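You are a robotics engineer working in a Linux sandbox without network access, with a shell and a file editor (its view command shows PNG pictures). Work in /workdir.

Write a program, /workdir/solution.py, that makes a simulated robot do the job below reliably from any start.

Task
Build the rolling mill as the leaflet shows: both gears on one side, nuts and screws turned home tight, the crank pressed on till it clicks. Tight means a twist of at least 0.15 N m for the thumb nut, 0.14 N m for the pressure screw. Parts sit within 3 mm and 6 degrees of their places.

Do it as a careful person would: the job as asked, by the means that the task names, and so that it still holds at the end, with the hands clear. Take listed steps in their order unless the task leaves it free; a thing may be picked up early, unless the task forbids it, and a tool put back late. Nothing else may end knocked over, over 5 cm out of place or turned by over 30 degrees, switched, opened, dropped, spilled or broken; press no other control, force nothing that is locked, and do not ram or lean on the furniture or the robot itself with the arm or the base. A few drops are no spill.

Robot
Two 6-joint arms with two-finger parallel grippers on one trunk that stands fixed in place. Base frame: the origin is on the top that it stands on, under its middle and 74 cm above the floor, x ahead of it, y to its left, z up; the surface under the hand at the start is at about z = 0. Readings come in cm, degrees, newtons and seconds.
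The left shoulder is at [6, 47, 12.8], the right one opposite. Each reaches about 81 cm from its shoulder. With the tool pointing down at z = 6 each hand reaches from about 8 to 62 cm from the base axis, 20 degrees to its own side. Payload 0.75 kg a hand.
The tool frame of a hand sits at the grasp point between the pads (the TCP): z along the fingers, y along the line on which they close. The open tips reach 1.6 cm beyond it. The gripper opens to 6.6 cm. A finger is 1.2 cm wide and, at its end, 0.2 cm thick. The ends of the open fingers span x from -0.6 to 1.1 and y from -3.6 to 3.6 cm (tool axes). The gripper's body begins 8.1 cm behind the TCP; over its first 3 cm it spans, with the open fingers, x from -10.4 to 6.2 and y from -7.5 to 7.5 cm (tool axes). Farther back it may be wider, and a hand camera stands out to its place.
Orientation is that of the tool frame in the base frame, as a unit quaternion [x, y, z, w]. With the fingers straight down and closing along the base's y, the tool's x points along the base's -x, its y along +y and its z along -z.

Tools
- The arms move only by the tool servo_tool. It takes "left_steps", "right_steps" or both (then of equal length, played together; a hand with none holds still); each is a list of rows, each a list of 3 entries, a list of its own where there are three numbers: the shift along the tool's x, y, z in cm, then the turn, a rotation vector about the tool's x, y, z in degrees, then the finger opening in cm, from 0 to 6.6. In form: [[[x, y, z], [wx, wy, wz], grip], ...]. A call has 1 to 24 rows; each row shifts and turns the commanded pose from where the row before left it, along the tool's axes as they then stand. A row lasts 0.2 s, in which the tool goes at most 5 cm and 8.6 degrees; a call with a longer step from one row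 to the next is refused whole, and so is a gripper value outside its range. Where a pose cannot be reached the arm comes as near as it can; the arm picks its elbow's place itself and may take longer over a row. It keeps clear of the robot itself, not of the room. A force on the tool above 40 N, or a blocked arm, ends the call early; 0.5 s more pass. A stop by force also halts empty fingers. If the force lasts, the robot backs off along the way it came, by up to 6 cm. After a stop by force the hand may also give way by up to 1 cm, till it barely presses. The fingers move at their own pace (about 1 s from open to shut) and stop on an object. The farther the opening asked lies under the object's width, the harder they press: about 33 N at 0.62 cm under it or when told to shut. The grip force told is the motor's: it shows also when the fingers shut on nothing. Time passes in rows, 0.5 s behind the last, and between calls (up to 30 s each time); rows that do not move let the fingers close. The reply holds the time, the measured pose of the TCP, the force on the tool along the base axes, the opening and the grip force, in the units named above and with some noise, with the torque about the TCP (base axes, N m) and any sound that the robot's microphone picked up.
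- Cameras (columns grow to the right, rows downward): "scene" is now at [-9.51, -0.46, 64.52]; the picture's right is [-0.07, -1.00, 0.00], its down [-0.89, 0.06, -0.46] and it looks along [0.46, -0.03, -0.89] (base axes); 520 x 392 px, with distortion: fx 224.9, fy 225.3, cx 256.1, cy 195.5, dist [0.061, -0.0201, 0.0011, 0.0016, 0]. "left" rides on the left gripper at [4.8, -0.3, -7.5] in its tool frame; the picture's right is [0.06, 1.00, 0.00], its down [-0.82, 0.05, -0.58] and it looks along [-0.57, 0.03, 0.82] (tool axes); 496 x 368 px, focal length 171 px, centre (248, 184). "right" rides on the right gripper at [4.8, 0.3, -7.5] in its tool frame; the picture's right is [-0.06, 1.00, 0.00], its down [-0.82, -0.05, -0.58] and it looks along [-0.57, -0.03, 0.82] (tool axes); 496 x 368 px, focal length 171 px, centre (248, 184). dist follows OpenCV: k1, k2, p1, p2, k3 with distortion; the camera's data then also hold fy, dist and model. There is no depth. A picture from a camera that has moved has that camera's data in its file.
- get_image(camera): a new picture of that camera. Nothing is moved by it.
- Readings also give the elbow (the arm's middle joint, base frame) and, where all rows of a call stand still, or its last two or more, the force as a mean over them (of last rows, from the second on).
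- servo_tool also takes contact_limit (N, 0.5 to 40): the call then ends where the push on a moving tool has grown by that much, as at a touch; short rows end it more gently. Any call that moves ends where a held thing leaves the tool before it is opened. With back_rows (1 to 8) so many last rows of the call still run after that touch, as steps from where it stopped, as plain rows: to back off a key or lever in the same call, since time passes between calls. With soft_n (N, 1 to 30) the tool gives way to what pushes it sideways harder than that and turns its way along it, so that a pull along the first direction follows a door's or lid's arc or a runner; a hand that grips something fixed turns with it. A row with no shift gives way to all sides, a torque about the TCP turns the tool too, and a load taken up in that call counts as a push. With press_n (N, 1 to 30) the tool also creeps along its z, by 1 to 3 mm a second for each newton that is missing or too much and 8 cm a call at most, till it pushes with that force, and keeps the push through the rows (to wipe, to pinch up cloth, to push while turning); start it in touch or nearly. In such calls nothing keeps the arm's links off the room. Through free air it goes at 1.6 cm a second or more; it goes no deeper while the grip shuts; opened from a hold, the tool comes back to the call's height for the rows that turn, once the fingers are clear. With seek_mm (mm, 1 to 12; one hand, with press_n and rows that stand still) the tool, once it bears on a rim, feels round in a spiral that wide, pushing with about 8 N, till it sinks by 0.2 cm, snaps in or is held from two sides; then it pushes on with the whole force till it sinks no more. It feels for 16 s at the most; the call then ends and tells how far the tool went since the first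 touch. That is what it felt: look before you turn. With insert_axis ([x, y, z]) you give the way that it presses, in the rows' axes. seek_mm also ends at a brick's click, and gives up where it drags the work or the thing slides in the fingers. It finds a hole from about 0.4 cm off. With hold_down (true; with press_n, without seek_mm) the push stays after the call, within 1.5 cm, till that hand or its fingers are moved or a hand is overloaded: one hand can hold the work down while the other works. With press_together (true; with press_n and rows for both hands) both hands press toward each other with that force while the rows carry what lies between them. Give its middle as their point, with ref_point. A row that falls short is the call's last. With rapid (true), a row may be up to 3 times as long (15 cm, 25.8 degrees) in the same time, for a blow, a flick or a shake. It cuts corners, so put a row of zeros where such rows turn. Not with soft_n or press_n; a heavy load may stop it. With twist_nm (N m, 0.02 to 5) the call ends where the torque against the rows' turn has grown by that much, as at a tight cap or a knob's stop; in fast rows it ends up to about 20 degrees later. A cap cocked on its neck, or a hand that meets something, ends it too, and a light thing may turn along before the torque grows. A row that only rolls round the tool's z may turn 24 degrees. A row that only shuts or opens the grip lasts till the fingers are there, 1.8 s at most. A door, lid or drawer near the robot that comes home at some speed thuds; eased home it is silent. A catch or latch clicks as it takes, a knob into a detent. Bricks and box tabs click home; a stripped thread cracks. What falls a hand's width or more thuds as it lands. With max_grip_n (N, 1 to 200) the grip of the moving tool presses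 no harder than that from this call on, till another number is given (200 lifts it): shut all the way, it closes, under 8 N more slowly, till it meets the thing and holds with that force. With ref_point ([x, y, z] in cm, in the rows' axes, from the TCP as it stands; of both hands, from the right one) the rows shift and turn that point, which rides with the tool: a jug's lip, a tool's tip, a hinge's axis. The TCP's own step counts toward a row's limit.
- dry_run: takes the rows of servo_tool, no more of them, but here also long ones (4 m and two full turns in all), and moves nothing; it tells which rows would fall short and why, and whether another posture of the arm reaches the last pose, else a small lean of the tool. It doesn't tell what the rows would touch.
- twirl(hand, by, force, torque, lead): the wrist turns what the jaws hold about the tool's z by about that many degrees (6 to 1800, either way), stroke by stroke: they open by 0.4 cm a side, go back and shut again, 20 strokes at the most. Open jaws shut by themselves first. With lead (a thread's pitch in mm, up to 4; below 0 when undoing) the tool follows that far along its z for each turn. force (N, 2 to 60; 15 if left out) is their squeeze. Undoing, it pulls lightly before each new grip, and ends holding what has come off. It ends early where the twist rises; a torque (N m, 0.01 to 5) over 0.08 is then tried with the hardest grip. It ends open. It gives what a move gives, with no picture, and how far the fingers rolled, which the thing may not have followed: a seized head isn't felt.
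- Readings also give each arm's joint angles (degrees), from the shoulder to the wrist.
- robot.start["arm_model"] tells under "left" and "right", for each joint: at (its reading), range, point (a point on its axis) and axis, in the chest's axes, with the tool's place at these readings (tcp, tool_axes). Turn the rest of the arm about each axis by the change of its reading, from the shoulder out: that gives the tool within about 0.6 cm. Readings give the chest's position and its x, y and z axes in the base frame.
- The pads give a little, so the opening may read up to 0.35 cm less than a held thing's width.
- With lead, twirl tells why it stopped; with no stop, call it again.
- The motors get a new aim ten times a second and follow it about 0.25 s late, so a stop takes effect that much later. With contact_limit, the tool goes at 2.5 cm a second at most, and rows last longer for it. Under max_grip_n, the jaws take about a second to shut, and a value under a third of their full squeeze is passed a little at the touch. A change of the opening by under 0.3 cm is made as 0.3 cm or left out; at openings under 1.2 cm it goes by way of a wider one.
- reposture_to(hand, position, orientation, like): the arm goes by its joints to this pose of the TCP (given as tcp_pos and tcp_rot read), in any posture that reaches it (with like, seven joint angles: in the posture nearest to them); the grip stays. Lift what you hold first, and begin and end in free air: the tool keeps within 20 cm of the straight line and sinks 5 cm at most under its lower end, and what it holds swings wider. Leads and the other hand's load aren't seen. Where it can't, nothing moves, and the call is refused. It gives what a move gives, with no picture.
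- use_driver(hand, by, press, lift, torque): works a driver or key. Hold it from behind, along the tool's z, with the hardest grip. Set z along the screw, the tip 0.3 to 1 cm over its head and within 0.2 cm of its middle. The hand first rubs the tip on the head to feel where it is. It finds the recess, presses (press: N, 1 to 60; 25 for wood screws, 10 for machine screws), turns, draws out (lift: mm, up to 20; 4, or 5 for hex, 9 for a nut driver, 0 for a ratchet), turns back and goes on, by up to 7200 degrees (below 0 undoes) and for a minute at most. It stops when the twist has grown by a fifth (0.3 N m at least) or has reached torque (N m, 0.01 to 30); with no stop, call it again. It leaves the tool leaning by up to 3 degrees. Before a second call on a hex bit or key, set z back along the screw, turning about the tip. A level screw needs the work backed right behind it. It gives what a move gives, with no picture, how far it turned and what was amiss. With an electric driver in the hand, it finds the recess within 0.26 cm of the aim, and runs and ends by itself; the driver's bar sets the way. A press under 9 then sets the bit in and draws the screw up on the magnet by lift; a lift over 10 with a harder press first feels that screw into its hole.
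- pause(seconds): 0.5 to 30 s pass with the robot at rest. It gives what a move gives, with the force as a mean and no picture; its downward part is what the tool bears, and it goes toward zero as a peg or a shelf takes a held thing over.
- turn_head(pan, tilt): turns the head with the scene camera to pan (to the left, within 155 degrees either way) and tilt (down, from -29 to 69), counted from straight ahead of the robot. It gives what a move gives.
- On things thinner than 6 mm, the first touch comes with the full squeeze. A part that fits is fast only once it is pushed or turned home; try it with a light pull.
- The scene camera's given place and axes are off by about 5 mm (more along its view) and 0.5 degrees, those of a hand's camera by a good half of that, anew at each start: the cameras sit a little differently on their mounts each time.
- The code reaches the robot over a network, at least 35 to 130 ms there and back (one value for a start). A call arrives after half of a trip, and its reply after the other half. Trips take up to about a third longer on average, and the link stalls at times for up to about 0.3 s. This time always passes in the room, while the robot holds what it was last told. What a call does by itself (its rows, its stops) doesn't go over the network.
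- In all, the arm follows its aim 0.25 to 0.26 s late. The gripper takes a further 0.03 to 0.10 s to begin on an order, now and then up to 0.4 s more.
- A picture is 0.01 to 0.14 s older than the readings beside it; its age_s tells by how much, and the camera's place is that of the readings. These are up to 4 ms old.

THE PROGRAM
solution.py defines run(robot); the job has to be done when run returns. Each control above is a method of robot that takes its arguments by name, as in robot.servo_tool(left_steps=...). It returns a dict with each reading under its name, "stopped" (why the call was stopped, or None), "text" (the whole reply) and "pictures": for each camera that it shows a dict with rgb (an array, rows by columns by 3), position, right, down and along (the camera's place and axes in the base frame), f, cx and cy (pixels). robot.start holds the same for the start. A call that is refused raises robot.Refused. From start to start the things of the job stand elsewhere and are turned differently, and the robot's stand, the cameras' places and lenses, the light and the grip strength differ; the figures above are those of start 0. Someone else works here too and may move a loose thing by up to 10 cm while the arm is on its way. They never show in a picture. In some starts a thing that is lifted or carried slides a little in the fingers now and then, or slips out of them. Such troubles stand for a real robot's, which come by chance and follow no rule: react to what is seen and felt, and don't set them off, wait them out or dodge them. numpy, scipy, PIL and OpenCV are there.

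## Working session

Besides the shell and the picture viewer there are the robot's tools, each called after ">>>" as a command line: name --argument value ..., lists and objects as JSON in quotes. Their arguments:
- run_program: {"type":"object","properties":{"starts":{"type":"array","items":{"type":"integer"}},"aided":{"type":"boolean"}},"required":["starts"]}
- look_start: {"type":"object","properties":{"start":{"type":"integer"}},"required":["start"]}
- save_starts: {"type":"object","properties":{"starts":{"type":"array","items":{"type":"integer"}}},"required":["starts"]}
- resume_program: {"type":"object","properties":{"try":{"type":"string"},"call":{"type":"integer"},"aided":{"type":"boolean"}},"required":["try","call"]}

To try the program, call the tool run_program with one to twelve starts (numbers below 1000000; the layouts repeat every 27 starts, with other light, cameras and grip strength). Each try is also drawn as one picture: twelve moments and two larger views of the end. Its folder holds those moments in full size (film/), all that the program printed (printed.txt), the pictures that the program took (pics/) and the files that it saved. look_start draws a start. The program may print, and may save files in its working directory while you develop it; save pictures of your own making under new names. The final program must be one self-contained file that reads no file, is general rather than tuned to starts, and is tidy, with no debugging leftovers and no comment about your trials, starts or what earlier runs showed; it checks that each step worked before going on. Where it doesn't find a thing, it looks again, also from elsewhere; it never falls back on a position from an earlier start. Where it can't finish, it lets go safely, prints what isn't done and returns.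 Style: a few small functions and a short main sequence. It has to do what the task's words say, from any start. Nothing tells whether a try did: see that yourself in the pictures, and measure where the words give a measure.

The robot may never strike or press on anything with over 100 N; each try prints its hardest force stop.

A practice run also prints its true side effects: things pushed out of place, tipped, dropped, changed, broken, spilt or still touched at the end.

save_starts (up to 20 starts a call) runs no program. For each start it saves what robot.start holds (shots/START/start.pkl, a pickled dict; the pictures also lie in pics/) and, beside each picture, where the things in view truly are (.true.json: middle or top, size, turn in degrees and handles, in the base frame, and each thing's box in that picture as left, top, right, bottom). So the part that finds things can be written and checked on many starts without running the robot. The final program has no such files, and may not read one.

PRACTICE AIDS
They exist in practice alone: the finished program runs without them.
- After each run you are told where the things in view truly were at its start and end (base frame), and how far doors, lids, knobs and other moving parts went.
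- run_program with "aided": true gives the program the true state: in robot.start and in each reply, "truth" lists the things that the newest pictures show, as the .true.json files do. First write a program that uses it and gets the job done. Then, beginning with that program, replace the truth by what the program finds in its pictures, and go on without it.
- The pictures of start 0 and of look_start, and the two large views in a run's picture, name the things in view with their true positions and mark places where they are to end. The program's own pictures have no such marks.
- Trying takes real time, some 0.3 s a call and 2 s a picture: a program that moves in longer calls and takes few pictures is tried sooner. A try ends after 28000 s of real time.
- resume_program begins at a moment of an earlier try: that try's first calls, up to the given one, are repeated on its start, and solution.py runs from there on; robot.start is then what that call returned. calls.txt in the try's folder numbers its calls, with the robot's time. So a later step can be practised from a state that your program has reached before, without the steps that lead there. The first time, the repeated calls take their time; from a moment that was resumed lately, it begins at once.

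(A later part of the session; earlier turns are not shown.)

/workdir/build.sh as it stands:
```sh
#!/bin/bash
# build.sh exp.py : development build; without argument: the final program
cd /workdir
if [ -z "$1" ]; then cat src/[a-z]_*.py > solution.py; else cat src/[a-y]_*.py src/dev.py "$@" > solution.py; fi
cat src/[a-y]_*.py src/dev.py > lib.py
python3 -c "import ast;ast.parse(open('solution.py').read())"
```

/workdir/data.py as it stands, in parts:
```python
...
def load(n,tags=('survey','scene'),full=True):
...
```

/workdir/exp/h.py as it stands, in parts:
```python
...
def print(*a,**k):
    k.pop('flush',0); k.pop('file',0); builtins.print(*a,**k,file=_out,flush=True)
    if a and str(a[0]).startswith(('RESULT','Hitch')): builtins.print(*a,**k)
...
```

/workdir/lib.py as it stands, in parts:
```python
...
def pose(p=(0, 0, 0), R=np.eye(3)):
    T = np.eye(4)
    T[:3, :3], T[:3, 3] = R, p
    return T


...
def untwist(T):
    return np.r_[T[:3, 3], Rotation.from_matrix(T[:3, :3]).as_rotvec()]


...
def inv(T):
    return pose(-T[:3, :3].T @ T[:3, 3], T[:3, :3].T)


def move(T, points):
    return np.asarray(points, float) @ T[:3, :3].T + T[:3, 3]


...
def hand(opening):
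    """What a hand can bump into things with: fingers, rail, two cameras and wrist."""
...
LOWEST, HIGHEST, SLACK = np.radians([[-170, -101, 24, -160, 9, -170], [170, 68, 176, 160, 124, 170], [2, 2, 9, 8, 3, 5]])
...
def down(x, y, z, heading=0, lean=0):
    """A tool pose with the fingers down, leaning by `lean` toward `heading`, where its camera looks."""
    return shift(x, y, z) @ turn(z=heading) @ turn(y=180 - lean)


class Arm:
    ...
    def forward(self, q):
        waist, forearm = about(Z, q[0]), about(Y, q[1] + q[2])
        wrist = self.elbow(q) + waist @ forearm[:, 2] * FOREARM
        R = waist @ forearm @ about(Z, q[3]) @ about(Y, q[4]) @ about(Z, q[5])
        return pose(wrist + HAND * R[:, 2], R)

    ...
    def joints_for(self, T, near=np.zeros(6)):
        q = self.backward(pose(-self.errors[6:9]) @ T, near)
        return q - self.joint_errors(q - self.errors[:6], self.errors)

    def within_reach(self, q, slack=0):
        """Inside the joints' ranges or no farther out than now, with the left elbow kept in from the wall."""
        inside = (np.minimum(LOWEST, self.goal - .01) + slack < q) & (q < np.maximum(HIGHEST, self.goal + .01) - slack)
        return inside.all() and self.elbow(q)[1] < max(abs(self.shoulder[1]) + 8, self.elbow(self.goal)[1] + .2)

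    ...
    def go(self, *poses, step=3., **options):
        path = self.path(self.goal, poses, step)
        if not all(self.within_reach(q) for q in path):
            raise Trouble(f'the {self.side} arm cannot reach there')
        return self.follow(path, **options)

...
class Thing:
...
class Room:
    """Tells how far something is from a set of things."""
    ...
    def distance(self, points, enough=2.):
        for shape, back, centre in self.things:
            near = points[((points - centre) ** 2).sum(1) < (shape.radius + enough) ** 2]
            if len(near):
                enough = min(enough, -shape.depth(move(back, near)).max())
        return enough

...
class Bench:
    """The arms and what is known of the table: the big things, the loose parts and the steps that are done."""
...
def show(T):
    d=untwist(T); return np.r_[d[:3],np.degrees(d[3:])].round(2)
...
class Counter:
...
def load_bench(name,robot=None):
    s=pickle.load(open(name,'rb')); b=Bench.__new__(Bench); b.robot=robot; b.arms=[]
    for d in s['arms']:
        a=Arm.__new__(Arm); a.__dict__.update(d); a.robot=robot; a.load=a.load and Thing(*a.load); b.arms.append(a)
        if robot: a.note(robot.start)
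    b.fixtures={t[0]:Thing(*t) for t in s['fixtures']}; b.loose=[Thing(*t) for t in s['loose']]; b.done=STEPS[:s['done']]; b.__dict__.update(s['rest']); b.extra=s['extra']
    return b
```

```bash
cd /workdir; ls runs | tail -20; ls runs/033_start3; cut -c1-420 runs/033_start3/log.txt | sed -n 1,140p
```

```text
018_start0
018_start2
019_start2
020_start2
021_start2
022_start2
023_start2
024_start2
025_start2
026_start2
027_start2
028_start2
029_start2
030_start2
031_start2
032_start2
033_start0
033_start1
033_start3
033_start4
c114.pkl
c120.pkl
c201.pkl
c246.pkl
c270.pkl
c326.pkl
c335.pkl
c338.pkl
c341.pkl
c344.pkl
c347.pkl
c350.pkl
c73.pkl
calls.txt
film
film.png
log.pkl
log.txt
pics
printed.txt
solution.py
overview [1 t0 cpu18] frame [17.54  1.92 -0.38] 0.72 fittings board [ 14.58 -25.1    2.28] 0.64 roller board [10.7  22.95 16.47] 0.56 leaflet [48.7   3.56  9.34] 0.37
overview [4 t21 cpu37] frame [17.54  1.92 -0.38] 0.72 fittings board [ 14.58 -25.1    2.28] 0.64 roller board [10.7  22.95 16.47] 0.56 leaflet [48.7   3.56  9.34] 0.37
calibrated [17 t59 cpu40] left 6 [-1.   0.6  0.   1.6 -0.9  0.7] [0.12 0.14 0.14]
calibrated [32 t85 cpu43] right 6 [ 0.  -0.   0.3 -0.7 -1.   0.6] [-0.63  0.07  0.1 ]
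survey [73 t152 cpu111] cra[ 21.7 -31.3   1.9]0.49 bri[20.2 18.9  1.7]0.68 top[ 8.7 23.2  2.9]0.45 dri[ 2.7 20.6  2.8]0.47 bea[  0.2 -16.1   2.1]0.57 bea[  5.1 -25.8   2.6]0.50 bea[ 10.2 -17.8   2.4]0.48 bea[  5.4 -32.5   2.6]0.47 nut[  9.9 -29.2   1.6]0.63 nut[ 19.4 -15.3   1.6]0.60 blo[ 11.1 -23.5   1.8]0.45 blo[ 12.  -34.4   1.9]0.41 scr[ 24.3 -24.2   3.6]0.48 scr[ 31.4 -27.7   1.8]0.35
== checkpoint 0 [73 t152 cpu111]
  examined [81 t201 cpu113] right bearing [ 10.25 -17.89   2.57] up [-0. -0.  1.] 0.52 3
  pick [81 t201 cpu114] right bearing lean 0>0 cost 0.2 to [17.51 -2.48  7.5 ]
   load [90 t213 cpu114] moved [ 0.05  0.08  0.05  0.    0.   -0.  ] est [ 10.27 -17.81   6.47] tilt 0.2 TRUE [10.4, -17.8, 6.5] 0 13.0
   picked [90 t213 cpu114] 2.64 vs plan [ 0.07  0.08  0.06  0.   -0.1  -0.  ]
   load [94 t220 cpu115] moved [-0.01 -0.    0.    0.    0.   -0.  ] est [17.57 -2.54 18.03] tilt 0.7 TRUE [17.6, -2.4, 18.1] 0 -91.0
   sight [94 t220 cpu115] top [-0.03 -0.1   0.    0.02 -0.16 -0.46]
   aimed [97 t226 cpu115] [0.02 0.02 0.12]
   let go [103 t233 cpu115] [-0.08 -4.41  7.5   0.   -0.02  0.54] [0.0, 1.9, 0.9]
   seat [114 t248 cpu117] bearing 3 h-0.03 m0.65 e0.27 c0.48 ([17.5, -2.4, 8.7], -90.0, 0)
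   JUDGE 0.00
   TRUE [17.5, -2.4, 8.7] off 0.00 frame ([17.5, 2.0, 8.9], -90.0, 0)
== checkpoint 1 [114 t248 cpu117]
   TROUBLE in examine [120 t264 cpu123] the bearing is not where it was
   TROUBLE in assemble [120 t264 cpu123] the bearing is not where it was
Hitch: the bearing is not where it was
== checkpoint trouble [120 t264 cpu123]
overview [123 t272 cpu134] frame [17.54  1.92 -0.38] 0.72 fittings board [ 14.58 -25.1    2.28] 0.64 roller board [10.7  22.95 16.47] 0.56 leaflet [48.7   3.56  9.34] 0.37
   seat [129 t291 cpu137] bearing 3 h7.65 m0.27 e0.07 c0.02 ([17.5, -2.4, 8.7], -90.0, 0)
   JUDGE 8.80
  examined [136 t311 cpu141] right bearing [  5.13 -25.68   2.56] up [-0. -0.  1.] 0.55 3
  pick [136 t311 cpu143] right bearing lean 10>10 cost 0.7 to [33.   1.5  0. ]
   load [146 t329 cpu144] moved [-0.07 -0.03  0.05  0.    0.    0.  ] est [  5.07 -25.87   6.71] tilt 0.3 TRUE [5.1, -25.7, 6.7] 1 -87.0
   picked [146 t329 cpu144] 2.64 vs plan [-0.05 -0.03  0.12  0.   -0.12  0.  ]
   load [150 t337 cpu145] moved [0.   0.   0.01 0.   0.   0.  ] est [33.18  1.42  4.46] tilt 0.2 TRUE [33.2, 1.5, 4.5] 0 -36.0
   let go [152 t340 cpu145] [15.55 -0.43 -0.01  0.21 -0.48 52.86] [0.1, 1.5, 3.8]
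  examined [163 t363 cpu147] left bearing [33.11  1.41  1.53] up [-0. -0.  1.] 0.59 3
  pick [163 t363 cpu147] left bearing lean 0>0 cost 0.3 to [17.57  6.32  7.5 ]
   load [173 t380 cpu147] moved [-0.01 -0.03  0.03 -0.    0.    0.  ] est [32.86  1.54  4.34] tilt 1.2 TRUE [33.0, 1.7, 4.6] 1 -35.0
   picked [173 t380 cpu147] 2.64 vs plan [-0.03 -0.03 -0.22 -0.    0.37  0.  ]
   load [179 t392 cpu148] moved [-0.    0.    0.02 -0.    0.    0.  ] est [17.65  6.3  18.18] tilt 0.3 TRUE [17.6, 6.3, 18.3] 0 91.0
   sight [179 t392 cpu148] top [-0.   -0.04 -0.03 -0.04 -0.03 -0.44]
   aimed [184 t401 cpu148] [-0.    0.01  0.1 ]
   let go [190 t408 cpu148] [-0.07  4.43  7.44  0.19  0.02 -0.28] [-1.1, 0.6, 0.7]
   seat [201 t424 cpu150] bearing 3 h-0.01 m0.73 e0.32 c0.49 ([17.5, 6.4, 8.7], 90.0, 0)
   JUDGE 0.00
   TRUE [17.5, 6.4, 8.7] off 0.00 frame ([17.5, 2.0, 8.9], -90.0, 0)
== checkpoint 2 [201 t424 cpu150]
  examined [208 t436 cpu152] left drive roller [ 2.7  20.44  2.84] up [ 0. -0.  1.] 0.52 3
  pick [208 t436 cpu152] left drive roller lean 0>0 cost 0.6 to [17.54  1.92  8.9 ]
   load [217 t448 cpu152] moved [ 0.02  0.04 -0.14 -0.    0.    0.  ] est [ 2.57 20.8   6.75] tilt 179.4 TRUE [2.6, 20.8, 6.8] 90 95.0
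   picked [217 t448 cpu152] 3.33 vs plan [ 0.02  0.07 -0.22 -0.11  0.    0.  ]
   load [222 t457 cpu153] moved [-0.03  0.09  0.18  3.16 -0.    0.  ] est [17.61  1.63 13.15] tilt 176.6 TRUE [17.6, 1.6, 13.3] 88 -94.0
   sight [222 t457 cpu153] top [-0.   -0.   -0.03  0.08  0.1  -0.63]
   aimed [231 t474 cpu153] [ 0.05 -0.02 -0.01]
   let go [235 t478 cpu153] [  -0.01   -0.05    9.14   -0.2  -179.95    0.45] [-0.5, -0.9, -4.2]
   seat [246 t492 cpu155] drive roller 3 h-0.15 m0.62 e0.28 c0.45 ([17.5, 1.6, 8.6], -1.0, 90)
   JUDGE 0.19
   TRUE [17.5, 1.6, 8.6] off 0.19 frame ([17.5, 2.0, 8.9], -90.0, 0)
== checkpoint 3 [246 t492 cpu155]
   ! [248 t500 cpu155] servo_tool stopped in row 19 (right hand): the arm was blocked (arm near the robot's body); the commanded pose is now the measured one stops so far: 1 | stopped in row 19 (right hand): the arm was blocked (arm near the robot's body); the commanded pose is now the measured one
   ! [249 t501 cpu155] servo_tool None right hand out of reach, approached as far as the arm can: row 2 (row 2: the arm would meet the robot's body; short by 0.4 cm and 1.0 degrees) | stops so far: 1
   ! [253 t507 cpu155] servo_tool None right hand out of reach, approached as far as the arm can: row 3 (row 3: the arm would meet the robot's body; short by 0.8 cm and 0.0 degrees) | stops so far: 1
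  examined [258 t513 cpu156] right bearing [  5.44 -32.48   2.44] up [0. 0. 1.] 0.52 3
  pick [258 t513 cpu156] right bearing lean 0>0 cost 0.5 to [17.51 -2.48 10.5 ]
   ! [264 t525 cpu156] servo_tool None right hand out of reach, approached as far as the arm can: row 2 (row 2: the arm would meet the robot's body; short by 0.6 cm and 0.0 degrees) | stops so far: 1
   ! [265 t526 cpu156] servo_tool None right hand out of reach, approached as far as the arm can: row 1 (row 1: the arm would meet the robot's body; short by 0.6 cm and 0.0 degrees) | stops so far: 1
   ! [266 t527 cpu156] servo_tool None right hand out of reach, approached as far as the arm can: row 1 (row 1: the arm would meet the robot's body; short by 0.8 cm and 2.0 degrees) | stops so far: 1
   let go [267 t528 cpu156] [-11.93 -34.83   0.55   0.01  -0.02   2.63] [0.2, 2.9, 0.6]
   TROUBLE in pick [270 t532 cpu157] the fingers miss the bearing
   TROUBLE in assemble [270 t532 cpu157] the fingers miss the bearing
Hitch: the fingers miss the bearing
== checkpoint trouble [270 t532 cpu157]
overview [272 t535 cpu168] frame [17.54  1.92 -0.38] 0.72 fittings board [ 14.58 -25.1    2.28] 0.64 roller board [10.7  22.95 16.47] 0.56 leaflet [48.7   3.56  9.34] 0.37
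   seat [278 t555 cpu171] bearing 3 h-0.09 m0.26 e0.07 c0.03 ([17.5, -2.4, 8.7], -90.0, 0)
   JUDGE 3.40
survey [304 t595 cpu176] cra[ 21.7 -31.3   1.9]0.49 bri[20.2 18.9  1.7]0.68 top[ 8.7 23.2  2.9]0.45 nut[  9.9 -29.2   1.6]0.63 nut[ 19.4 -15.3   1.6]0.60 blo[ 11.1 -23.5   1.8]0.45 blo[ 12.  -34.4   1.9]0.41 scr[ 24.3 -24.2   3.6]0.48 scr[ 31.4 -27.7   1.8]0.35 bea[ -1.  -10.3   1.9]0.53 bea[  5.4 -32.4   2.6]0.52
   ! [305 t604 cpu176] servo_tool None right hand out of reach, approached as far as the arm can: row 15 (row 15: the arm would meet the robot's body; short by 0.6 cm and 5.0 degrees) | stops so far: 1
   ! [309 t610 cpu177] servo_tool None right hand out of reach, approached as far as the arm can: row 3 (row 3: the arm would meet the robot's body; short by 0.5 cm and 0.0 degrees) | stops so far: 1
  examined [314 t616 cpu178] right bearing [  5.45 -32.47   2.43] up [0. 0. 1.] 0.55 3
  pick [314 t616 cpu178] right bearing lean 0>0 cost 0.5 to [17.51 -2.48 10.5 ]
   ! [318 t628 cpu179] servo_tool None right hand out of reach, approached as far as the arm can: row 2 (row 2: the arm would meet the robot's body; short by 0.4 cm and 0.0 degrees) | stops so far: 1
   ! [320 t629 cpu179] servo_tool None right hand out of reach, approached as far as the arm can: row 1 (row 1: the arm would meet the robot's body; short by 0.5 cm and 0.0 degrees) | stops so far: 1
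   ! [321 t630 cpu179] servo_tool None right hand out of reach, approached as far as the arm can: row 2 (row 2: the arm would meet the robot's body; short by 0.4 cm and 0.0 degrees) | stops so far: 1
   ! [322 t632 cpu179] servo_tool None right hand out of reach, approached as far as the arm can: row 7 (row 7: the arm would meet the robot's body; short by 0.4 cm and 0.0 degrees) | stops so far: 1
   let go [323 t633 cpu179] [-11.47 -39.27   1.12  -4.94  -0.03   2.68] [0.7, 2.0, 0.9]
   TROUBLE in pick [326 t637 cpu179] the fingers miss the bearing
   TROUBLE in assemble [326 t637 cpu179] the fingers miss the bearing
Hitch: the fingers miss the bearing
== checkpoint trouble [326 t637 cpu179]
overview [328 t641 cpu192] frame [17.54  1.92 -0.38] 0.72 fittings board [ 14.58 -25.1    2.28] 0.64 roller board [10.7  22.95 16.47] 0.56 leaflet [48.7   3.56  9.34] 0.37
   ! [333 t662 cpu193] servo_tool stopped in row 11 (right hand): the force on the tool passed its limit at 40 N (the readings are from after the stop); the commanded pose is now the measured one stops so far: 2, the hardest at 40 N | stopped in row 11 (right hand): the force on the tool passed its limit at 40 N (the readings are from after the stop); the commanded pose is now the measured one
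   ! [334 t663 cpu193] servo_tool stopped in row 3 (right hand): the force on the tool passed its limit at 48 N (the readings are from after the stop); the commanded pose is now the measured one stops so far: 3, the hardest at 48 N | stopped in row 3 (right hand): the force on the tool passed its limit at 48 N (the readings are from after the stop); the commanded pose is now the measured one
   ! [335 t664 cpu193] servo_tool stopped in row 3 (right hand): the force on the tool passed its limit at 41 N (the readings are from after the stop); the commanded pose is now the measured one stops so far: 4, the hardest at 48 N | stopped in row 3 (right hand): the force on the tool passed its limit at 41 N (the readings are from after the stop); the commanded pose is now the measured one
   TROUBLE in assemble [335 t664 cpu193] something stops the right arm
Hitch: something stops the right arm
== checkpoint trouble [335 t664 cpu193]
   ! [336 t666 cpu193] servo_tool stopped in row 3 (right hand): the force on the tool passed its limit at 48 N (the readings are from after the stop); the commanded pose is now the measured one stops so far: 5, the hardest at 48 N | stopped in row 3 (right hand): the force on the tool passed its limit at 48 N (the readings are from after the stop); the commanded pose is now the measured one
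   ! [337 t667 cpu193] servo_tool stopped in row 3 (right hand): the force on the tool passed its limit at 47 N (the readings are from after the stop); the commanded pose is now the measured one stops so far: 6, the hardest at 48 N | stopped in row 3 (right hand): the force on the tool passed its limit at 47 N (the readings are from after the stop); the commanded pose is now the measured one
   ! [338 t668 cpu193] servo_tool stopped in row 3 (right hand): the force on the tool passed its limit at 41 N (the readings are from after the stop); the commanded pose is now the measured one stops so far: 7, the hardest at 48 N | stopped in row 3 (right hand): the force on the tool passed its limit at 41 N (the readings are from after the stop); the commanded pose is now the measured one
   TROUBLE in clear_hands [338 t668 cpu193] something stops the right arm
Hitch: something stops the right arm
== checkpoint trouble [338 t668 cpu193]
   ! [339 t669 cpu193] servo_tool stopped in row 3 (right hand): the force on the tool passed its limit at 46 N (the readings are from after the stop); the commanded pose is now the measured one stops so far: 8, the hardest at 48 N | stopped in row 3 (right hand): the force on the tool passed its limit at 46 N (the readings are from after the stop); the commanded pose is now the measured one
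   ! [340 t670 cpu194] servo_tool stopped in row 3 (right hand): the force on the tool passed its limit at 47 N (the readings are from after the stop); the commanded pose is now the measured one stops so far: 9, the hardest at 48 N | stopped in row 3 (right hand): the force on the tool passed its limit at 47 N (the readings are from after the stop); the commanded pose is now the measured one
   ! [341 t671 cpu194] servo_tool stopped in row 3 (right hand): the force on the tool passed its limit at 47 N (the readings are from after the stop); the commanded pose is now the measured one stops so far: 10, the hardest at 48 N | stopped in row 3 (right hand): the force on the tool passed its limit at 47 N (the readings are from after the stop); the commanded pose is now the measured one
   TROUBLE in clear_hands [341 t671 cpu194] something stops the right arm
Hitch: something stops the right arm
== checkpoint trouble [341 t671 cpu194]
   ! [342 t673 cpu194] servo_tool stopped in row 4 (right hand): the force on the tool passed its limit at 48 N (the readings are from after the stop); the commanded pose is now the measured one stops so far: 11, the hardest at 48 N | stopped in row 4 (right hand): the force on the tool passed its limit at 48 N (the readings are from after the stop); the commanded pose is now the measured one
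   ! [343 t674 cpu194] servo_tool stopped in row 3 (right hand): the force on the tool passed its limit at 53 N (the readings are from after the stop); the commanded pose is now the measured one stops so far: 12, the hardest at 53 N | stopped in row 3 (right hand): the force on the tool passed its limit at 53 N (the readings are from after the stop); the commanded pose is now the measured one
   ! [344 t675 cpu194] servo_tool stopped in row 5 (right hand): the force on the tool passed its limit at 47 N (the readings are from after the stop); the commanded pose is now the measured one stops so far: 13, the hardest at 53 N | stopped in row 5 (right hand): the force on the tool passed its limit at 47 N (the readings are from after the stop); the commanded pose is now the measured one
   TROUBLE in clear_hands [344 t675 cpu194] something stops the right arm
Hitch: something stops the right arm
== checkpoint trouble [344 t675 cpu194]
   ! [345 t677 cpu194] servo_tool stopped in row 3 (right hand): the force on the tool passed its limit at 47 N (the readings are from after the stop); the commanded pose is now the measured one stops so far: 14, the hardest at 53 N | stopped in row 3 (right hand): the force on the tool passed its limit at 47 N (the readings are from after the stop); the commanded pose is now the measured one
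   ! [346 t678 cpu194] servo_tool stopped in row 3 (right hand): the force on the tool passed its limit at 47 N (the readings are from after the stop); the commanded pose is now the measured one stops so far: 15, the hardest at 53 N | stopped in row 3 (right hand): the force on the tool passed its limit at 47 N (the readings are from after the stop); the commanded pose is now the measured one
   ! [347 t679 cpu194] servo_tool stopped in row 4 (right hand): the force on the tool passed its limit at 52 N (the readings are from after the stop); the commanded pose is now the measured one stops so far: 16, the hardest at 53 N | stopped in row 4 (right hand): the force on the tool passed its limit at 52 N (the readings are from after the stop); the commanded pose is now the measured one
   TROUBLE in clear_hands [347 t679 cpu194] something stops the right arm
Hitch: something stops the right arm
== checkpoint trouble [347 t679 cpu194]
   ! [348 t680 cpu194] servo_tool stopped in row 3 (right hand): the force on the tool passed its limit at 48 N (the readings are from after the stop); the commanded pose is now the measured one stops so far: 17, the hardest at 53 N | stopped in row 3 (right hand): the force on the tool passed its limit at 48 N (the readings are from after the stop); the commanded pose is now the measured one
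   ! [349 t682 cpu194] servo_tool stopped in row 3 (right hand): the force on the tool passed its limit at 46 N (the readings are from after the stop); the commanded pose is now the measured one stops so far: 18, the hardest at 53 N | stopped in row 3 (right hand): the force on the tool passed its limit at 46 N (the readings are from after the stop); the commanded pose is now the measured one
   ! [350 t684 cpu195] servo_tool stopped in row 4 (right hand): the force on the tool passed its limit at 40 N (the readings are from after the stop); the commanded pose is now the measured one stops so far: 19, the hardest at 53 N | stopped in row 4 (right hand): the force on the tool passed its limit at 40 N (the readings are from after the stop); the commanded pose is now the measured one
   TROUBLE in clear_hands [350 t684 cpu195] something stops the right arm
Hitch: something stops the right arm
== checkpoint crash [350 t684 cpu195]
RESULT [350 t684 cpu195] be (h) be dr (h) (h) (h) (h) (h) (h) (h) 324 MB
```

```bash
cd /workdir; cat > exp/dry.py <<'EOF'
def run(robot):
    b=Bench(robot); out=[]
    rng=np.random.default_rng(1)
    arm=b.arms[1]
    for home,lo,hi,n in (((16,-28,16),(-6,-42,1),(20,-22,22),260),((16,-16,20),(-8,-20,1),(12,4,26),200)):
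        arm.go(down(*home,0))
        k=0
        while k<n:
            T=down(*rng.uniform(lo,hi),rng.uniform(-180,180),rng.choice([0,rng.uniform(-45,45)]))
            q=arm.joints_for(T)
            if not arm.within_reach(q,SLACK/2): continue
            g=Room([Thing('robot',pose())])
            gap=g.distance(move(T,hand(4.).skin),8)
            if not -1.5<gap<7.9: continue
            path=arm.path(arm.aim,[T],6)
            path=[path[i] for i in np.unique(np.linspace(0,len(path)-1,min(len(path),20)).round().astype(int))]
            rows=[];P=arm.forward(arm.aim)
            for qq in path:
                d=untwist(inv(P)@arm.forward(qq)); P=arm.forward(qq); rows.append([d[:3].tolist(),np.degrees(d[3:]).tolist(),4.])
            try: r=robot.dry_run(right_steps=rows)
            except robot.Refused as e: print('refused',e); k+=1; continue
            out.append((path,r['text'])); k+=1
            if k<6: print(len(rows),gap,r['text'],list(r))
    pickle.dump(out,open('dry.pkl','wb'))
EOF
./build.sh exp/dry.py
```

```text
(no output)
```

>>> run_program --starts '[3]'

```text
start 3: the program ran to its end; ended at 40 s after 462 calls; force stops 0; side effects: none; picture: runs/034_start3/film.png
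truly, at the start (base frame, cm): bronze bearing middle [0.2, -16.1, 2.3], turned -136.0 degrees; bronze bearing middle [5.2, -25.6, 2.5], turned -87.0 degrees; bronze bearing middle [5.5, -32.4, 2.5], turned -87.0 degrees; bronze bearing middle [10.3, -17.8, 2.5], turned 15.0 degrees; pressure block middle [11.3, -23.4, 1.9], turned -35.0 degrees; pressure block middle [12.3, -34.3, 1.9], turned -102.0 degrees; drive roller middle [2.7, 20.5, 2.9], turned 39.0 degrees; top roller middle [8.6, 23.2, 2.9], turned 24.0 degrees; mill bridge middle [20.1, 19.0, 1.7], turned 111.0 degrees; thumb nut middle [19.5, -15.1, 1.5], turned -172.0 degrees; pressure screw middle [32.0, -27.4, 1.5], turned -94.0 degrees; thumb nut middle [10.0, -29.0, 1.5], turned 50.0 degrees; pressure screw middle [24.1, -23.9, 3.8], turned 93.0 degrees; mill crank middle [22.0, -31.1, 2.0], turned 3.0 degrees; fittings board middle [14.7, -25.2, 1.5], turned -87.0 degrees; roller board middle [10.7, 23.1, 1.6], turned -73.0 degrees
truly, at the end (base frame, cm): bronze bearing middle [0.2, -16.1, 2.3], turned -136.0 degrees; bronze bearing middle [5.2, -25.6, 2.5], turned -87.0 degrees; bronze bearing middle [5.5, -32.4, 2.5], turned -87.0 degrees; bronze bearing middle [10.3, -17.8, 2.5], turned 15.0 degrees; pressure block middle [11.3, -23.4, 1.9], turned -35.0 degrees; pressure block middle [12.3, -34.3, 1.9], turned -102.0 degrees; drive roller middle [2.7, 20.5, 2.9], turned 39.0 degrees; top roller middle [8.6, 23.2, 2.9], turned 24.0 degrees; mill bridge middle [20.1, 19.0, 1.7], turned 111.0 degrees; thumb nut middle [19.5, -15.1, 1.5], turned -172.0 degrees; pressure screw middle [32.0, -27.4, 1.5], turned -94.0 degrees; thumb nut middle [10.0, -29.0, 1.5], turned 50.0 degrees; pressure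 screw middle [24.1, -23.9, 3.8], turned 93.0 degrees; mill crank middle [22.0, -31.1, 2.0], turned 3.0 degrees; fittings board middle [14.7, -25.2, 1.5], turned -87.0 degrees; mill frame middle [17.5, 2.0, 8.9], turned -90.0 degrees
20 4.241467441134251 every row is in reach ['stopped', 'text', 'every row is in reach', 'pictures']
15 3.36538073660423 every row is in reach ['stopped', 'text', 'every row is in reach', 'pictures']
14 7.329541400540398 every row is in reach ['stopped', 'text', 'every row is in reach', 'pictures']
20 5.276402311813978 every row is in reach ['stopped', 'text', 'every row is in reach', 'pictures']
12 6.010850188280246 every row is in reach ['stopped', 'text', 'every row is in reach', 'pictures']
6 0.2120150732894106 every row is in reach ['stopped', 'text', 'every row is in reach', 'pictures']
20 2.3809558353790914 every row is in reach ['stopped', 'text', 'every row is in reach', 'pictures']
17 7.527838878910675 every row is in reach ['stopped', 'text', 'every row is in reach', 'pictures']
4 7.379624461640597 every row is in reach ['stopped', 'text', 'every row is in reach', 'pictures']
5 0.6599327570706262 every row is in reach ['stopped', 'text', 'every row is in reach', 'pictures']
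```

```bash
cd /workdir; export OMP_NUM_THREADS=1 OPENBLAS_NUM_THREADS=1; cat > t38.py <<'EOF'
from lib import *
import re
D=pickle.load(open('runs/034_start3/dry.pkl','rb'))
b=load_bench('runs/033_start3/c73.pkl'); a=b.arms[1]; a.errors=a.errors*0
g=Room([Thing('robot',pose())])
import collections
C=collections.Counter()
for path,t in D:
    gaps=[g.distance(move(a.forward(q),hand(4.).skin),8) for q in path]
    if 'every row' in t: C[round(min(gaps))]+=1; continue
    print(len(path),np.round(gaps,1)[-6:],show(a.forward(path[-1]))[:3],t[:330])
print(sorted(C.items()))
EOF
python3 t38.py | cut -c1-420 | head -70
```

```text
9 [3.4 2.5 1.7 0.9 0.5 0.3] [  0.82 -33.58   3.22] right hand would fall short: row 7, 8, 9 (row 7: the arm would meet the robot's body; short by 2.1 cm and 5.0 degrees; no clear posture reaches the last pose from here)
18 [5.1 4.6 4.2 3.6 3.2 3. ] [  2.89 -31.13   5.12] right hand would fall short: row 17, 18 (row 17: the arm would meet the robot's body; short by 1.0 cm and 11.0 degrees; no clear posture reaches the last pose from here; it does with the tool turned by [-10.0, -10.0, -4.0] degrees about the base axes)
5 [7.3 6.6 5.2 3.3 2.1] [ 11.93 -31.99   2.62] right hand would fall short: row 5 (row 5: the arm would meet the robot's body; short by 1.0 cm and 2.0 degrees; no clear posture reaches the last pose from here; it does with the tool turned by [-14.0, 1.0, 6.0] degrees about the base axes)
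5 [ 6.3  5.2  2.9  0.9 -1. ] [ 13.78 -41.47  10.38] right hand would fall short: row 5 (row 5: the arm would meet the robot's body; short by 1.0 cm and 3.0 degrees; no clear posture reaches the last pose from here)
20 [ 1.9  1.6  0.7 -0.3 -0.6 -0.9] [ 11.82 -38.87   9.1 ] right hand would fall short: row 18, 19, 20 (row 18: the arm would meet the robot's body; short by 0.7 cm and 10.0 degrees; no clear posture reaches the last pose from here; it does with the tool turned by [-30.0, -4.0, 0.0] degrees about the base axes)
20 [1.6 1.5 0.8 0.7 0.9 0. ] [ 15.48 -40.76   2.95] right hand would fall short: row 13, 14, 15, 16, 17, 18, 19, 20 (row 13: the arm would meet the robot's body; short by 0.6 cm and 5.0 degrees; no clear posture reaches the last pose from here)
9 [4.4 3.8 2.6 1.9 1.1 0.4] [ 15.77 -40.88   9.1 ] right hand would fall short: row 8, 9 (row 8: the arm would meet the robot's body; short by 0.5 cm and 1.0 degrees; no clear posture reaches the last pose from here; it does with the tool turned by [-14.0, -6.0, 0.0] degrees about the base axes)
17 [0.3 0.2 0.2 0.5 1.  1.6] [ -4.64 -37.77   3.89] right hand would fall short: row 13, 14, 15, 16, 17 (row 13: the arm would meet the robot's body; short by 1.7 cm and 12.0 degrees; no clear posture reaches the last pose from here)
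20 [ 2.2  1.3  0.9  0.6  0.4 -0. ] [  8.13 -33.45   3.57] right hand would fall short: row 16, 17, 18, 19, 20 (row 16: the arm would meet the robot's body; short by 0.3 cm and 3.0 degrees; no clear posture reaches the last pose from here)
18 [4.2 3.1 2.  1.1 0.4 0.2] [  8.09 -33.98   8.37] right hand would fall short: row 16, 17, 18 (row 16: the arm would meet the robot's body; short by 0.2 cm and 4.0 degrees; no clear posture reaches the last pose from here)
20 [-2.  -2.4 -2.3 -2.2 -1.9 -1.4] [ -5.   -40.17   5.41] right hand would fall short: row 13, 14, 15, 16, 17, 18, 19, 20 (row 13: the arm would meet the robot's body; short by 1.0 cm and 8.0 degrees; no clear posture reaches the last pose from here)
13 [2.9 2.2 1.9 1.6 1.9 1.5] [ -1.9  -36.48   9.83] right hand would fall short: row 12, 13 (row 12: the arm would meet the robot's body; short by 1.5 cm and 1.0 degrees; no clear posture reaches the last pose from here; it does with the tool turned by [-15.0, 3.0, 0.0] degrees about the base axes)
18 [2.6 2.2 2.1 2.4 1.4 0.6] [ 18.08 -41.96   4.41] right hand would fall short: row 15, 16, 17, 18 (row 15: the arm would meet the robot's body; short by 0.6 cm and 3.0 degrees; no clear posture reaches the last pose from here)
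15 [5.1 4.6 3.9 3.6 3.3 2.6] [  8.11 -32.07   5.34] right hand would fall short: row 15 (row 15: the arm would meet the robot's body; short by 0.8 cm and 3.0 degrees; no clear posture reaches the last pose from here; it does with the tool turned by [-11.0, 5.0, -8.0] degrees about the base axes)
11 [ 1.6  0.8  0.2  0.  -0.1 -0.1] [ -1.77 -35.05   2.74] right hand would fall short: row 7, 8, 9, 10, 11 (row 7: the arm would meet the robot's body; short by 1.5 cm and 3.0 degrees; no clear posture reaches the last pose from here)
6 [ 6.2  4.6  3.1  1.6  0.1 -1.3] [  9.07 -34.56   3.46] right hand would fall short: row 5, 6 (row 5: the arm would meet the robot's body; short by 2.2 cm and 1.0 degrees; no clear posture reaches the last pose from here)
15 [-0.3 -0.3 -0.1  0.2  0.4  0.3] [ -5.08 -41.28   1.94] right hand would fall short: row 8, 9, 10, 11, 12, 13, 14, 15 (row 8: the arm would meet the robot's body; short by 0.6 cm and 2.0 degrees; no clear posture reaches the last pose from here)
20 [4.1 3.9 3.2 3.1 3.2 3.5] [ 16.42 -33.86   4.11] right hand would fall short: row 19, 20 (row 19: the arm would meet the robot's body; short by 0.3 cm and 3.0 degrees; no clear posture reaches the last pose from here; it does with the tool turned by [-15.0, -1.0, 0.0] degrees about the base axes)
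14 [ 1.8  1.3  0.7  0.1 -0.4 -1. ] [  8.69 -37.71   7.69] right hand would fall short: row 12, 13, 14 (row 12: the arm would meet the robot's body; short by 0.3 cm and 2.0 degrees; no clear posture reaches the last pose from here)
20 [1.4 1.  0.6 0.5 0.6 0.7] [  0.07 -33.94   6.78] right hand would fall short: row 15, 16, 17, 18, 19, 20 (row 15: the arm would meet the robot's body; short by 0.6 cm and 6.0 degrees; no clear posture reaches the last pose from here)
15 [ 0.3 -0.2 -0.5 -1.1 -1.3 -0.3] [ -5.12 -41.07   5.87] right hand would fall short: row 8, 9, 10, 11, 12, 13, 14, 15 (row 8: the arm would meet the robot's body; short by 0.5 cm and 0.0 degrees; no clear posture reaches the last pose from here)
20 [ 1.1  0.7 -0.2 -0.4 -0.6 -0.9] [ 16.19 -39.     3.16] right hand would fall short: row 15, 16, 17, 18, 19, 20 (row 15: the arm would meet the robot's body; short by 0.6 cm and 5.0 degrees; no clear posture reaches the last pose from here)
16 [ 0.8  0.1 -0.4 -0.7 -1.  -1.2] [  6.22 -40.24  12.7 ] right hand would fall short: row 16 (row 16: the arm would meet the robot's body; short by 1.0 cm and 4.0 degrees; no clear posture reaches the last pose from here; it does with the tool turned by [-6.0, 14.0, 0.0] degrees about the base axes)
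5 [ 5.8  4.1  2.2  0.3 -1.4] [  5.38 -36.05   7.73] right hand would fall short: row 4, 5 (row 4: the arm would meet the robot's body; short by 1.9 cm and 2.0 degrees; no clear posture reaches the last pose from here)
20 [2.2 1.6 1.2 0.9 0.9 1.1] [ -3.34 -34.86   5.51] right hand would fall short: row 15, 16, 17, 18, 19, 20 (row 15: the arm would meet the robot's body; short by 1.2 cm and 10.0 degrees; no clear posture reaches the last pose from here)
19 [-0.  -0.4 -0.6 -0.6 -0.5 -0.6] [ -3.29 -40.79   7.58] right hand would fall short: row 12, 13, 14, 15, 16, 17, 18, 19 (row 12: the arm would meet the robot's body; short by 1.0 cm and 9.0 degrees; no clear posture reaches the last pose from here)
12 [ 3.2  2.6  2.   1.4  0.7 -0.1] [  7.01 -32.93   6.22] right hand would fall short: row 10, 11, 12 (row 10: the arm would meet the robot's body; short by 0.3 cm and 1.0 degrees; no clear posture reaches the last pose from here)
19 [4.8 4.6 4.4 3.9 3.6 3. ] [ 19.08 -37.09   3.86] right hand would fall short: row 19 (row 19: the arm would meet the robot's body; short by 0.6 cm and 3.0 degrees; no clear posture reaches the last pose from here; it does with the tool turned by [-15.0, 1.0, 0.0] degrees about the base axes)
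19 [ 0.1 -0.3  0.1  0.7  0.5  0.4] [ -5.21 -39.86   6.37] right hand would fall short: row 11, 12, 13, 14, 15, 16, 17, 18, 19 (row 11: the arm would meet the robot's body; short by 0.6 cm and 4.0 degrees; no clear posture reaches the last pose from here)
14 [2.2 1.8 1.5 1.2 1.  0.9] [ -0.81 -33.96   3.4 ] right hand would fall short: row 9, 10, 11, 12, 13, 14 (row 9: the arm would meet the robot's body; short by 0.7 cm and 1.0 degrees; no clear posture reaches the last pose from here)
10 [ 5.2  3.9  2.7  1.4  0.1 -0.7] [  8.96 -39.6    1.5 ] right hand would fall short: row 6, 7, 8, 9, 10 (row 6: the arm would meet the robot's body; short by 1.9 cm and 6.0 degrees; no clear posture reaches the last pose from here)
17 [ 1.2  0.5 -0.1 -0.5 -0.8 -1. ] [  1.93 -38.51  10.81] right hand would fall short: row 15, 16, 17 (row 15: the arm would meet the robot's body; short by 0.9 cm and 10.0 degrees; no clear posture reaches the last pose from here)
20 [ 1.5  1.   0.5  0.3 -0.3 -0.8] [ 12.52 -35.55   5.65] right hand would fall short: row 17, 18, 19, 20 (row 17: the arm would meet the robot's body; short by 1.0 cm and 13.0 degrees; no clear posture reaches the last pose from here)
12 [4.9 4.5 4.1 3.7 3.  2. ] [ 14.86 -41.5    5.69] right hand would fall short: row 9, 10, 11, 12 (row 9: the arm would meet the robot's body; short by 1.0 cm and 3.0 degrees; no clear posture reaches the last pose from here)
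10 [5.2 4.7 4.1 3.5 2.8 2.8] [  5.77 -29.95   1.74] right hand would fall short: row 10 (row 10: the arm would meet the robot's body; short by 0.7 cm and 1.0 degrees; no clear posture reaches the last pose from here; it does with the tool turned by [-13.0, 7.0, 0.0] degrees about the base axes)
20 [-0.5 -0.9 -1.  -1.1 -0.9 -0.6] [ -1.4  -41.47  12.65] right hand would fall short: row 17, 18, 19, 20 (row 17: the arm would meet the robot's body; short by 0.8 cm and 10.0 degrees; no clear posture reaches the last pose from here; it does with the tool turned by [-9.0, -12.0, 0.0] degrees about the base axes)
5 [ 6.2  4.7  3.1  1.6 -0.2] [  8.18 -34.78   2.22] right hand would fall short: row 4, 5 (row 4: the arm would meet the robot's body; short by 2.1 cm and 3.0 degrees; no clear posture reaches the last pose from here)
7 [5.5 4.6 3.7 3.4 3.3 3.1] [ -5.28 -32.46   2.7 ] right hand would fall short: row 6, 7 (row 6: the arm would meet the robot's body; short by 3.3 cm and 5.0 degrees; no clear posture reaches the last pose from here; it does with the tool turned by [-11.0, -5.0, 9.0] degrees about the base axes)
12 [2.3 1.7 1.3 1.2 1.3 1.6] [ -3.13 -39.37  10.08] right hand would fall short: row 11, 12 (row 11: the arm would meet the robot's body; short by 0.6 cm and 2.0 degrees; no clear posture reaches the last pose from here)
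15 [ 2.2  2.4  2.5  1.7  0.1 -1.2] [  3.15 -32.68   6.55] right hand would fall short: row 14, 15 (row 14: the arm would meet the robot's body; short by 0.5 cm and 2.0 degrees; another posture of the arm reaches the last pose)
20 [ 1.2  0.9  0.8  0.1 -0.2 -0.3] [  3.47 -31.4    1.08] right hand would fall short: row 13, 14, 15, 16, 17, 18, 19, 20 (row 13: the arm would meet the robot's body; short by 0.5 cm and 6.0 degrees; no clear posture reaches the last pose from here; it does with the tool turned by [-29.0, 0.0, -8.0] degrees about the base axes)
20 [ 1.1  0.8  0.5  1.2  1.2 -0.4] [  0.48 -35.72   4.93] right hand would fall short: row 13, 14, 15, 16, 17, 18, 19, 20 (row 13: the arm would meet the robot's body; short by 1.3 cm and 16.0 degrees; no clear posture reaches the last pose from here)
10 [ 4.3  3.4  2.3  1.2  0.1 -0.8] [ 14.06 -37.58   2.42] right hand would fall short: row 7, 8, 9, 10 (row 7: the arm would meet the robot's body; short by 1.1 cm and 4.0 degrees; no clear posture reaches the last pose from here)
20 [ 1.6  0.7  0.4  0.1 -0.1 -0.4] [ 17.28 -39.98   7.5 ] right hand would fall short: row 16, 17, 18, 19, 20 (row 16: the arm would meet the robot's body; short by 0.8 cm and 7.0 degrees; no clear posture reaches the last pose from here)
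20 [1.8 1.5 0.8 0.5 0.4 0.7] [  5.77 -34.95   5.91] right hand would fall short: row 15, 16, 17, 18, 19, 20 (row 15: the arm would meet the robot's body; short by 0.2 cm and 3.0 degrees; no clear posture reaches the last pose from here)
20 [2.9 2.1 1.1 0.7 0.6 0.6] [  3.94 -32.82   7.07] right hand would fall short: row 17, 18, 19, 20 (row 17: the arm would meet the robot's body; short by 0.9 cm and 11.0 degrees; no clear posture reaches the last pose from here)
20 [0.9 0.6 0.2 0.4 0.2 0.1] [ -0.66 -34.72   7.03] right hand would fall short: row 15, 16, 17, 18, 19, 20 (row 15: the arm would meet the robot's body; short by 1.6 cm and 18.0 degrees; no clear posture reaches the last pose from here)
8 [5.2 4.7 4.3 3.4 2.7 2.8] [ -2.49 -31.89   1.75] right hand would fall short: row 7, 8 (row 7: the arm would meet the robot's body; short by 0.9 cm and 2.0 degrees; another posture of the arm reaches the last pose)
10 [4.5 3.7 2.9 2.4 1.4 0.5] [ 16.87 -39.38   2.56] right hand would fall short: row 7, 8, 9, 10 (row 7: the arm would meet the robot's body; short by 1.2 cm and 4.0 degrees; no clear posture reaches the last pose from here)
6 [ 8.   7.   3.7  1.  -1.8 -1.4] [-5.08 -7.36 18.95] right hand would fall short: row 6 (row 6: the arm would meet the robot's body; short by 3.4 cm and 7.0 degrees; no clear posture reaches the last pose from here; it does with the tool turned by [10.0, 11.0, 0.0] degrees about the base axes)
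9 [ 3.2  0.4 -0.8 -1.2 -0.8  1.3] [-6.92 -9.07 19.7 ] right hand would fall short: row 7, 8, 9 (row 7: the arm would meet the robot's body; short by 0.3 cm and 1.0 degrees; another posture of the arm reaches the last pose)
20 [-1.6 -2.8 -2.3 -2.6 -2.  -1.3] [ 8.5  -5.2  25.91] right hand would fall short: row 19, 20 (row 19: the arm would meet the robot's body; short by 1.0 cm and 12.0 degrees; no clear posture reaches the last pose from here; it does with the tool turned by [13.0, -1.0, 8.0] degrees about the base axes)
7 [ 8.   7.9  5.7  3.6  1.5 -0.2] [ 9.54 -4.52  1.13] right hand would fall short: row 7 (row 7: the arm would meet the robot's body; short by 0.7 cm and 2.0 degrees; no clear posture reaches the last pose from here; it does with the tool turned by [-2.0, 15.0, 0.0] degrees about the base axes)
8 [ 5.5  3.2  0.3 -0.9 -2.  -1.5] [-5.81 -5.6  21.13] right hand would fall short: row 8 (row 8: the arm would meet the robot's body; short by 1.1 cm and 3.0 degrees; no clear posture reaches the last pose from here; it does with the tool turned by [3.0, 15.0, 0.0] degrees about the base axes)
13 [ 1.6  0.1 -1.3 -1.9 -1.4 -0.8] [-6.72 -7.65  1.07] right hand would fall short: row 11, 12, 13 (row 11: the arm would meet the robot's body; short by 1.9 cm and 2.0 degrees; no clear posture reaches the last pose from here; it does with the tool turned by [12.0, -9.0, 0.0] degrees about the base axes)
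18 [-2.8 -0.4  2.2  1.5  1.2  2.1] [ -5.79 -13.4   15.78] right hand would fall short: row 13, 14, 15, 16, 17, 18 (row 13: the arm would meet the robot's body; short by 1.1 cm and 7.0 degrees; another posture of the arm reaches the last pose)
20 [ 0.8 -0.5 -0.7 -0.9 -0.5  1. ] [-5.01 -8.82  1.34] right hand would fall short: row 13, 14, 15, 16, 17, 18, 19, 20 (row 13: the arm would meet the robot's body; short by 1.1 cm and 8.0 degrees; another posture of the arm reaches the last pose)
15 [ 4.3  3.3  2.1  1.1  0.1 -0.8] [ 8.46 -0.22  5.3 ] right hand would fall short: row 15 (row 15: the arm would meet the robot's body; short by 0.7 cm and 3.0 degrees; no clear posture reaches the last pose from here; it does with the tool turned by [-23.0, 18.0, 8.0] degrees about the base axes)
20 [-2.1 -1.6 -1.  -0.9 -1.  -1. ] [ 1.63  3.99 15.06] right hand would fall short: row 15, 16, 17, 18, 19, 20 (row 15: the arm would meet the robot's body; short by 1.6 cm and 15.0 degrees; no clear posture reaches the last pose from here; it does with the tool turned by [23.0, 19.0, 0.0] degrees about the base axes)
20 [-2.3 -2.8 -2.1 -2.8 -1.9 -1. ] [-0.42 -1.29 18.99] right hand would fall short: row 17, 18, 19, 20 (row 17: the arm would meet the robot's body; short by 0.4 cm and 3.0 degrees; no clear posture reaches the last pose from here)
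17 [-2.5 -2.4 -2.2 -2.8 -1.9 -1.2] [-2.99 -9.18  1.38] right hand would fall short: row 11, 12, 13, 14, 15, 16, 17 (row 11: the arm would meet the robot's body; short by 1.1 cm and 6.0 degrees; no clear posture reaches the last pose from here; it does with the tool turned by [19.0, -13.0, 20.0] degrees about the base axes)
9 [ 1.2 -0.8 -2.2 -1.3  0.3 -1. ] [-6.34 -5.12 17.  ] right hand would fall short: row 6, 7, 8, 9 (row 6: the arm would meet the robot's body; short by 0.9 cm and 2.0 degrees; another posture of the arm reaches the last pose)
6 [ 8.   8.   6.3  3.6  1.5 -0.3] [ 6.95 -1.66  4.73] right hand would fall short: row 6 (row 6: the arm would meet the robot's body; short by 1.3 cm and 1.0 degrees; no clear posture reaches the last pose from here; it does with the tool turned by [10.0, 28.0, 0.0] degrees about the base axes)
20 [-2.  -2.7 -2.9 -0.2  0.8 -0.5] [ 0.44 -7.85 18.77] right hand would fall short: row 18, 19, 20 (row 18: the arm would meet the robot's body; short by 1.2 cm and 12.0 degrees; another posture of the arm reaches the last pose)
13 [ 1.9  1.4  1.4 -1.1 -2.4 -1.3] [-2.13 -6.19 18.6 ] right hand would fall short: row 13 (row 13: the arm would meet the robot's body; short by 1.2 cm and 6.0 degrees; no clear posture reaches the last pose from here; it does with the tool turned by [-13.0, 7.0, 0.0] degrees about the base axes)
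16 [-2.1 -2.2 -2.7 -2.8 -1.8 -1.3] [-4.08  0.94 25.96] right hand would fall short: row 13, 14, 15, 16 (row 13: the arm would meet the robot's body; short by 1.6 cm and 8.0 degrees; no clear posture reaches the last pose from here)
20 [-1.3 -1.7 -1.7 -0.2 -1.3 -1.2] [-6.43 -6.   16.51] right hand would fall short: row 16, 17, 18, 19, 20 (row 16: the arm would meet the robot's body; short by 0.6 cm and 6.0 degrees; no clear posture reaches the last pose from here; it does with the tool turned by [7.0, 13.0, 2.0] degrees about the base axes)
20 [ 0.1 -0.5 -1.3 -1.2 -0.1 -1. ] [-6.47 -8.23 24.49] right hand would fall short: row 18, 19, 20 (row 18: the arm would meet the robot's body; short by 0.5 cm and 5.0 degrees; another posture of the arm reaches the last pose)
20 [ 2.7  1.5  0.9  0.3 -0.2 -0.9] [ 4.99 -0.46  6.36] right hand would fall short: row 20 (row 20: the arm would meet the robot's body; short by 0.7 cm and 4.0 degrees; no clear posture reaches the last pose from here; it does with the tool turned by [-20.0, 21.0, 9.0] degrees about the base axes)
20 [-1.  -0.6  1.   1.7  1.4 -0. ] [ 9.46 -3.25  1.65] right hand would fall short: row 20 (row 20: the arm would meet the robot's body; short by 0.3 cm and 3.0 degrees; no clear posture reaches the last pose from here; it does with the tool turned by [12.0, 9.0, 0.0] degrees about the base axes)
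```

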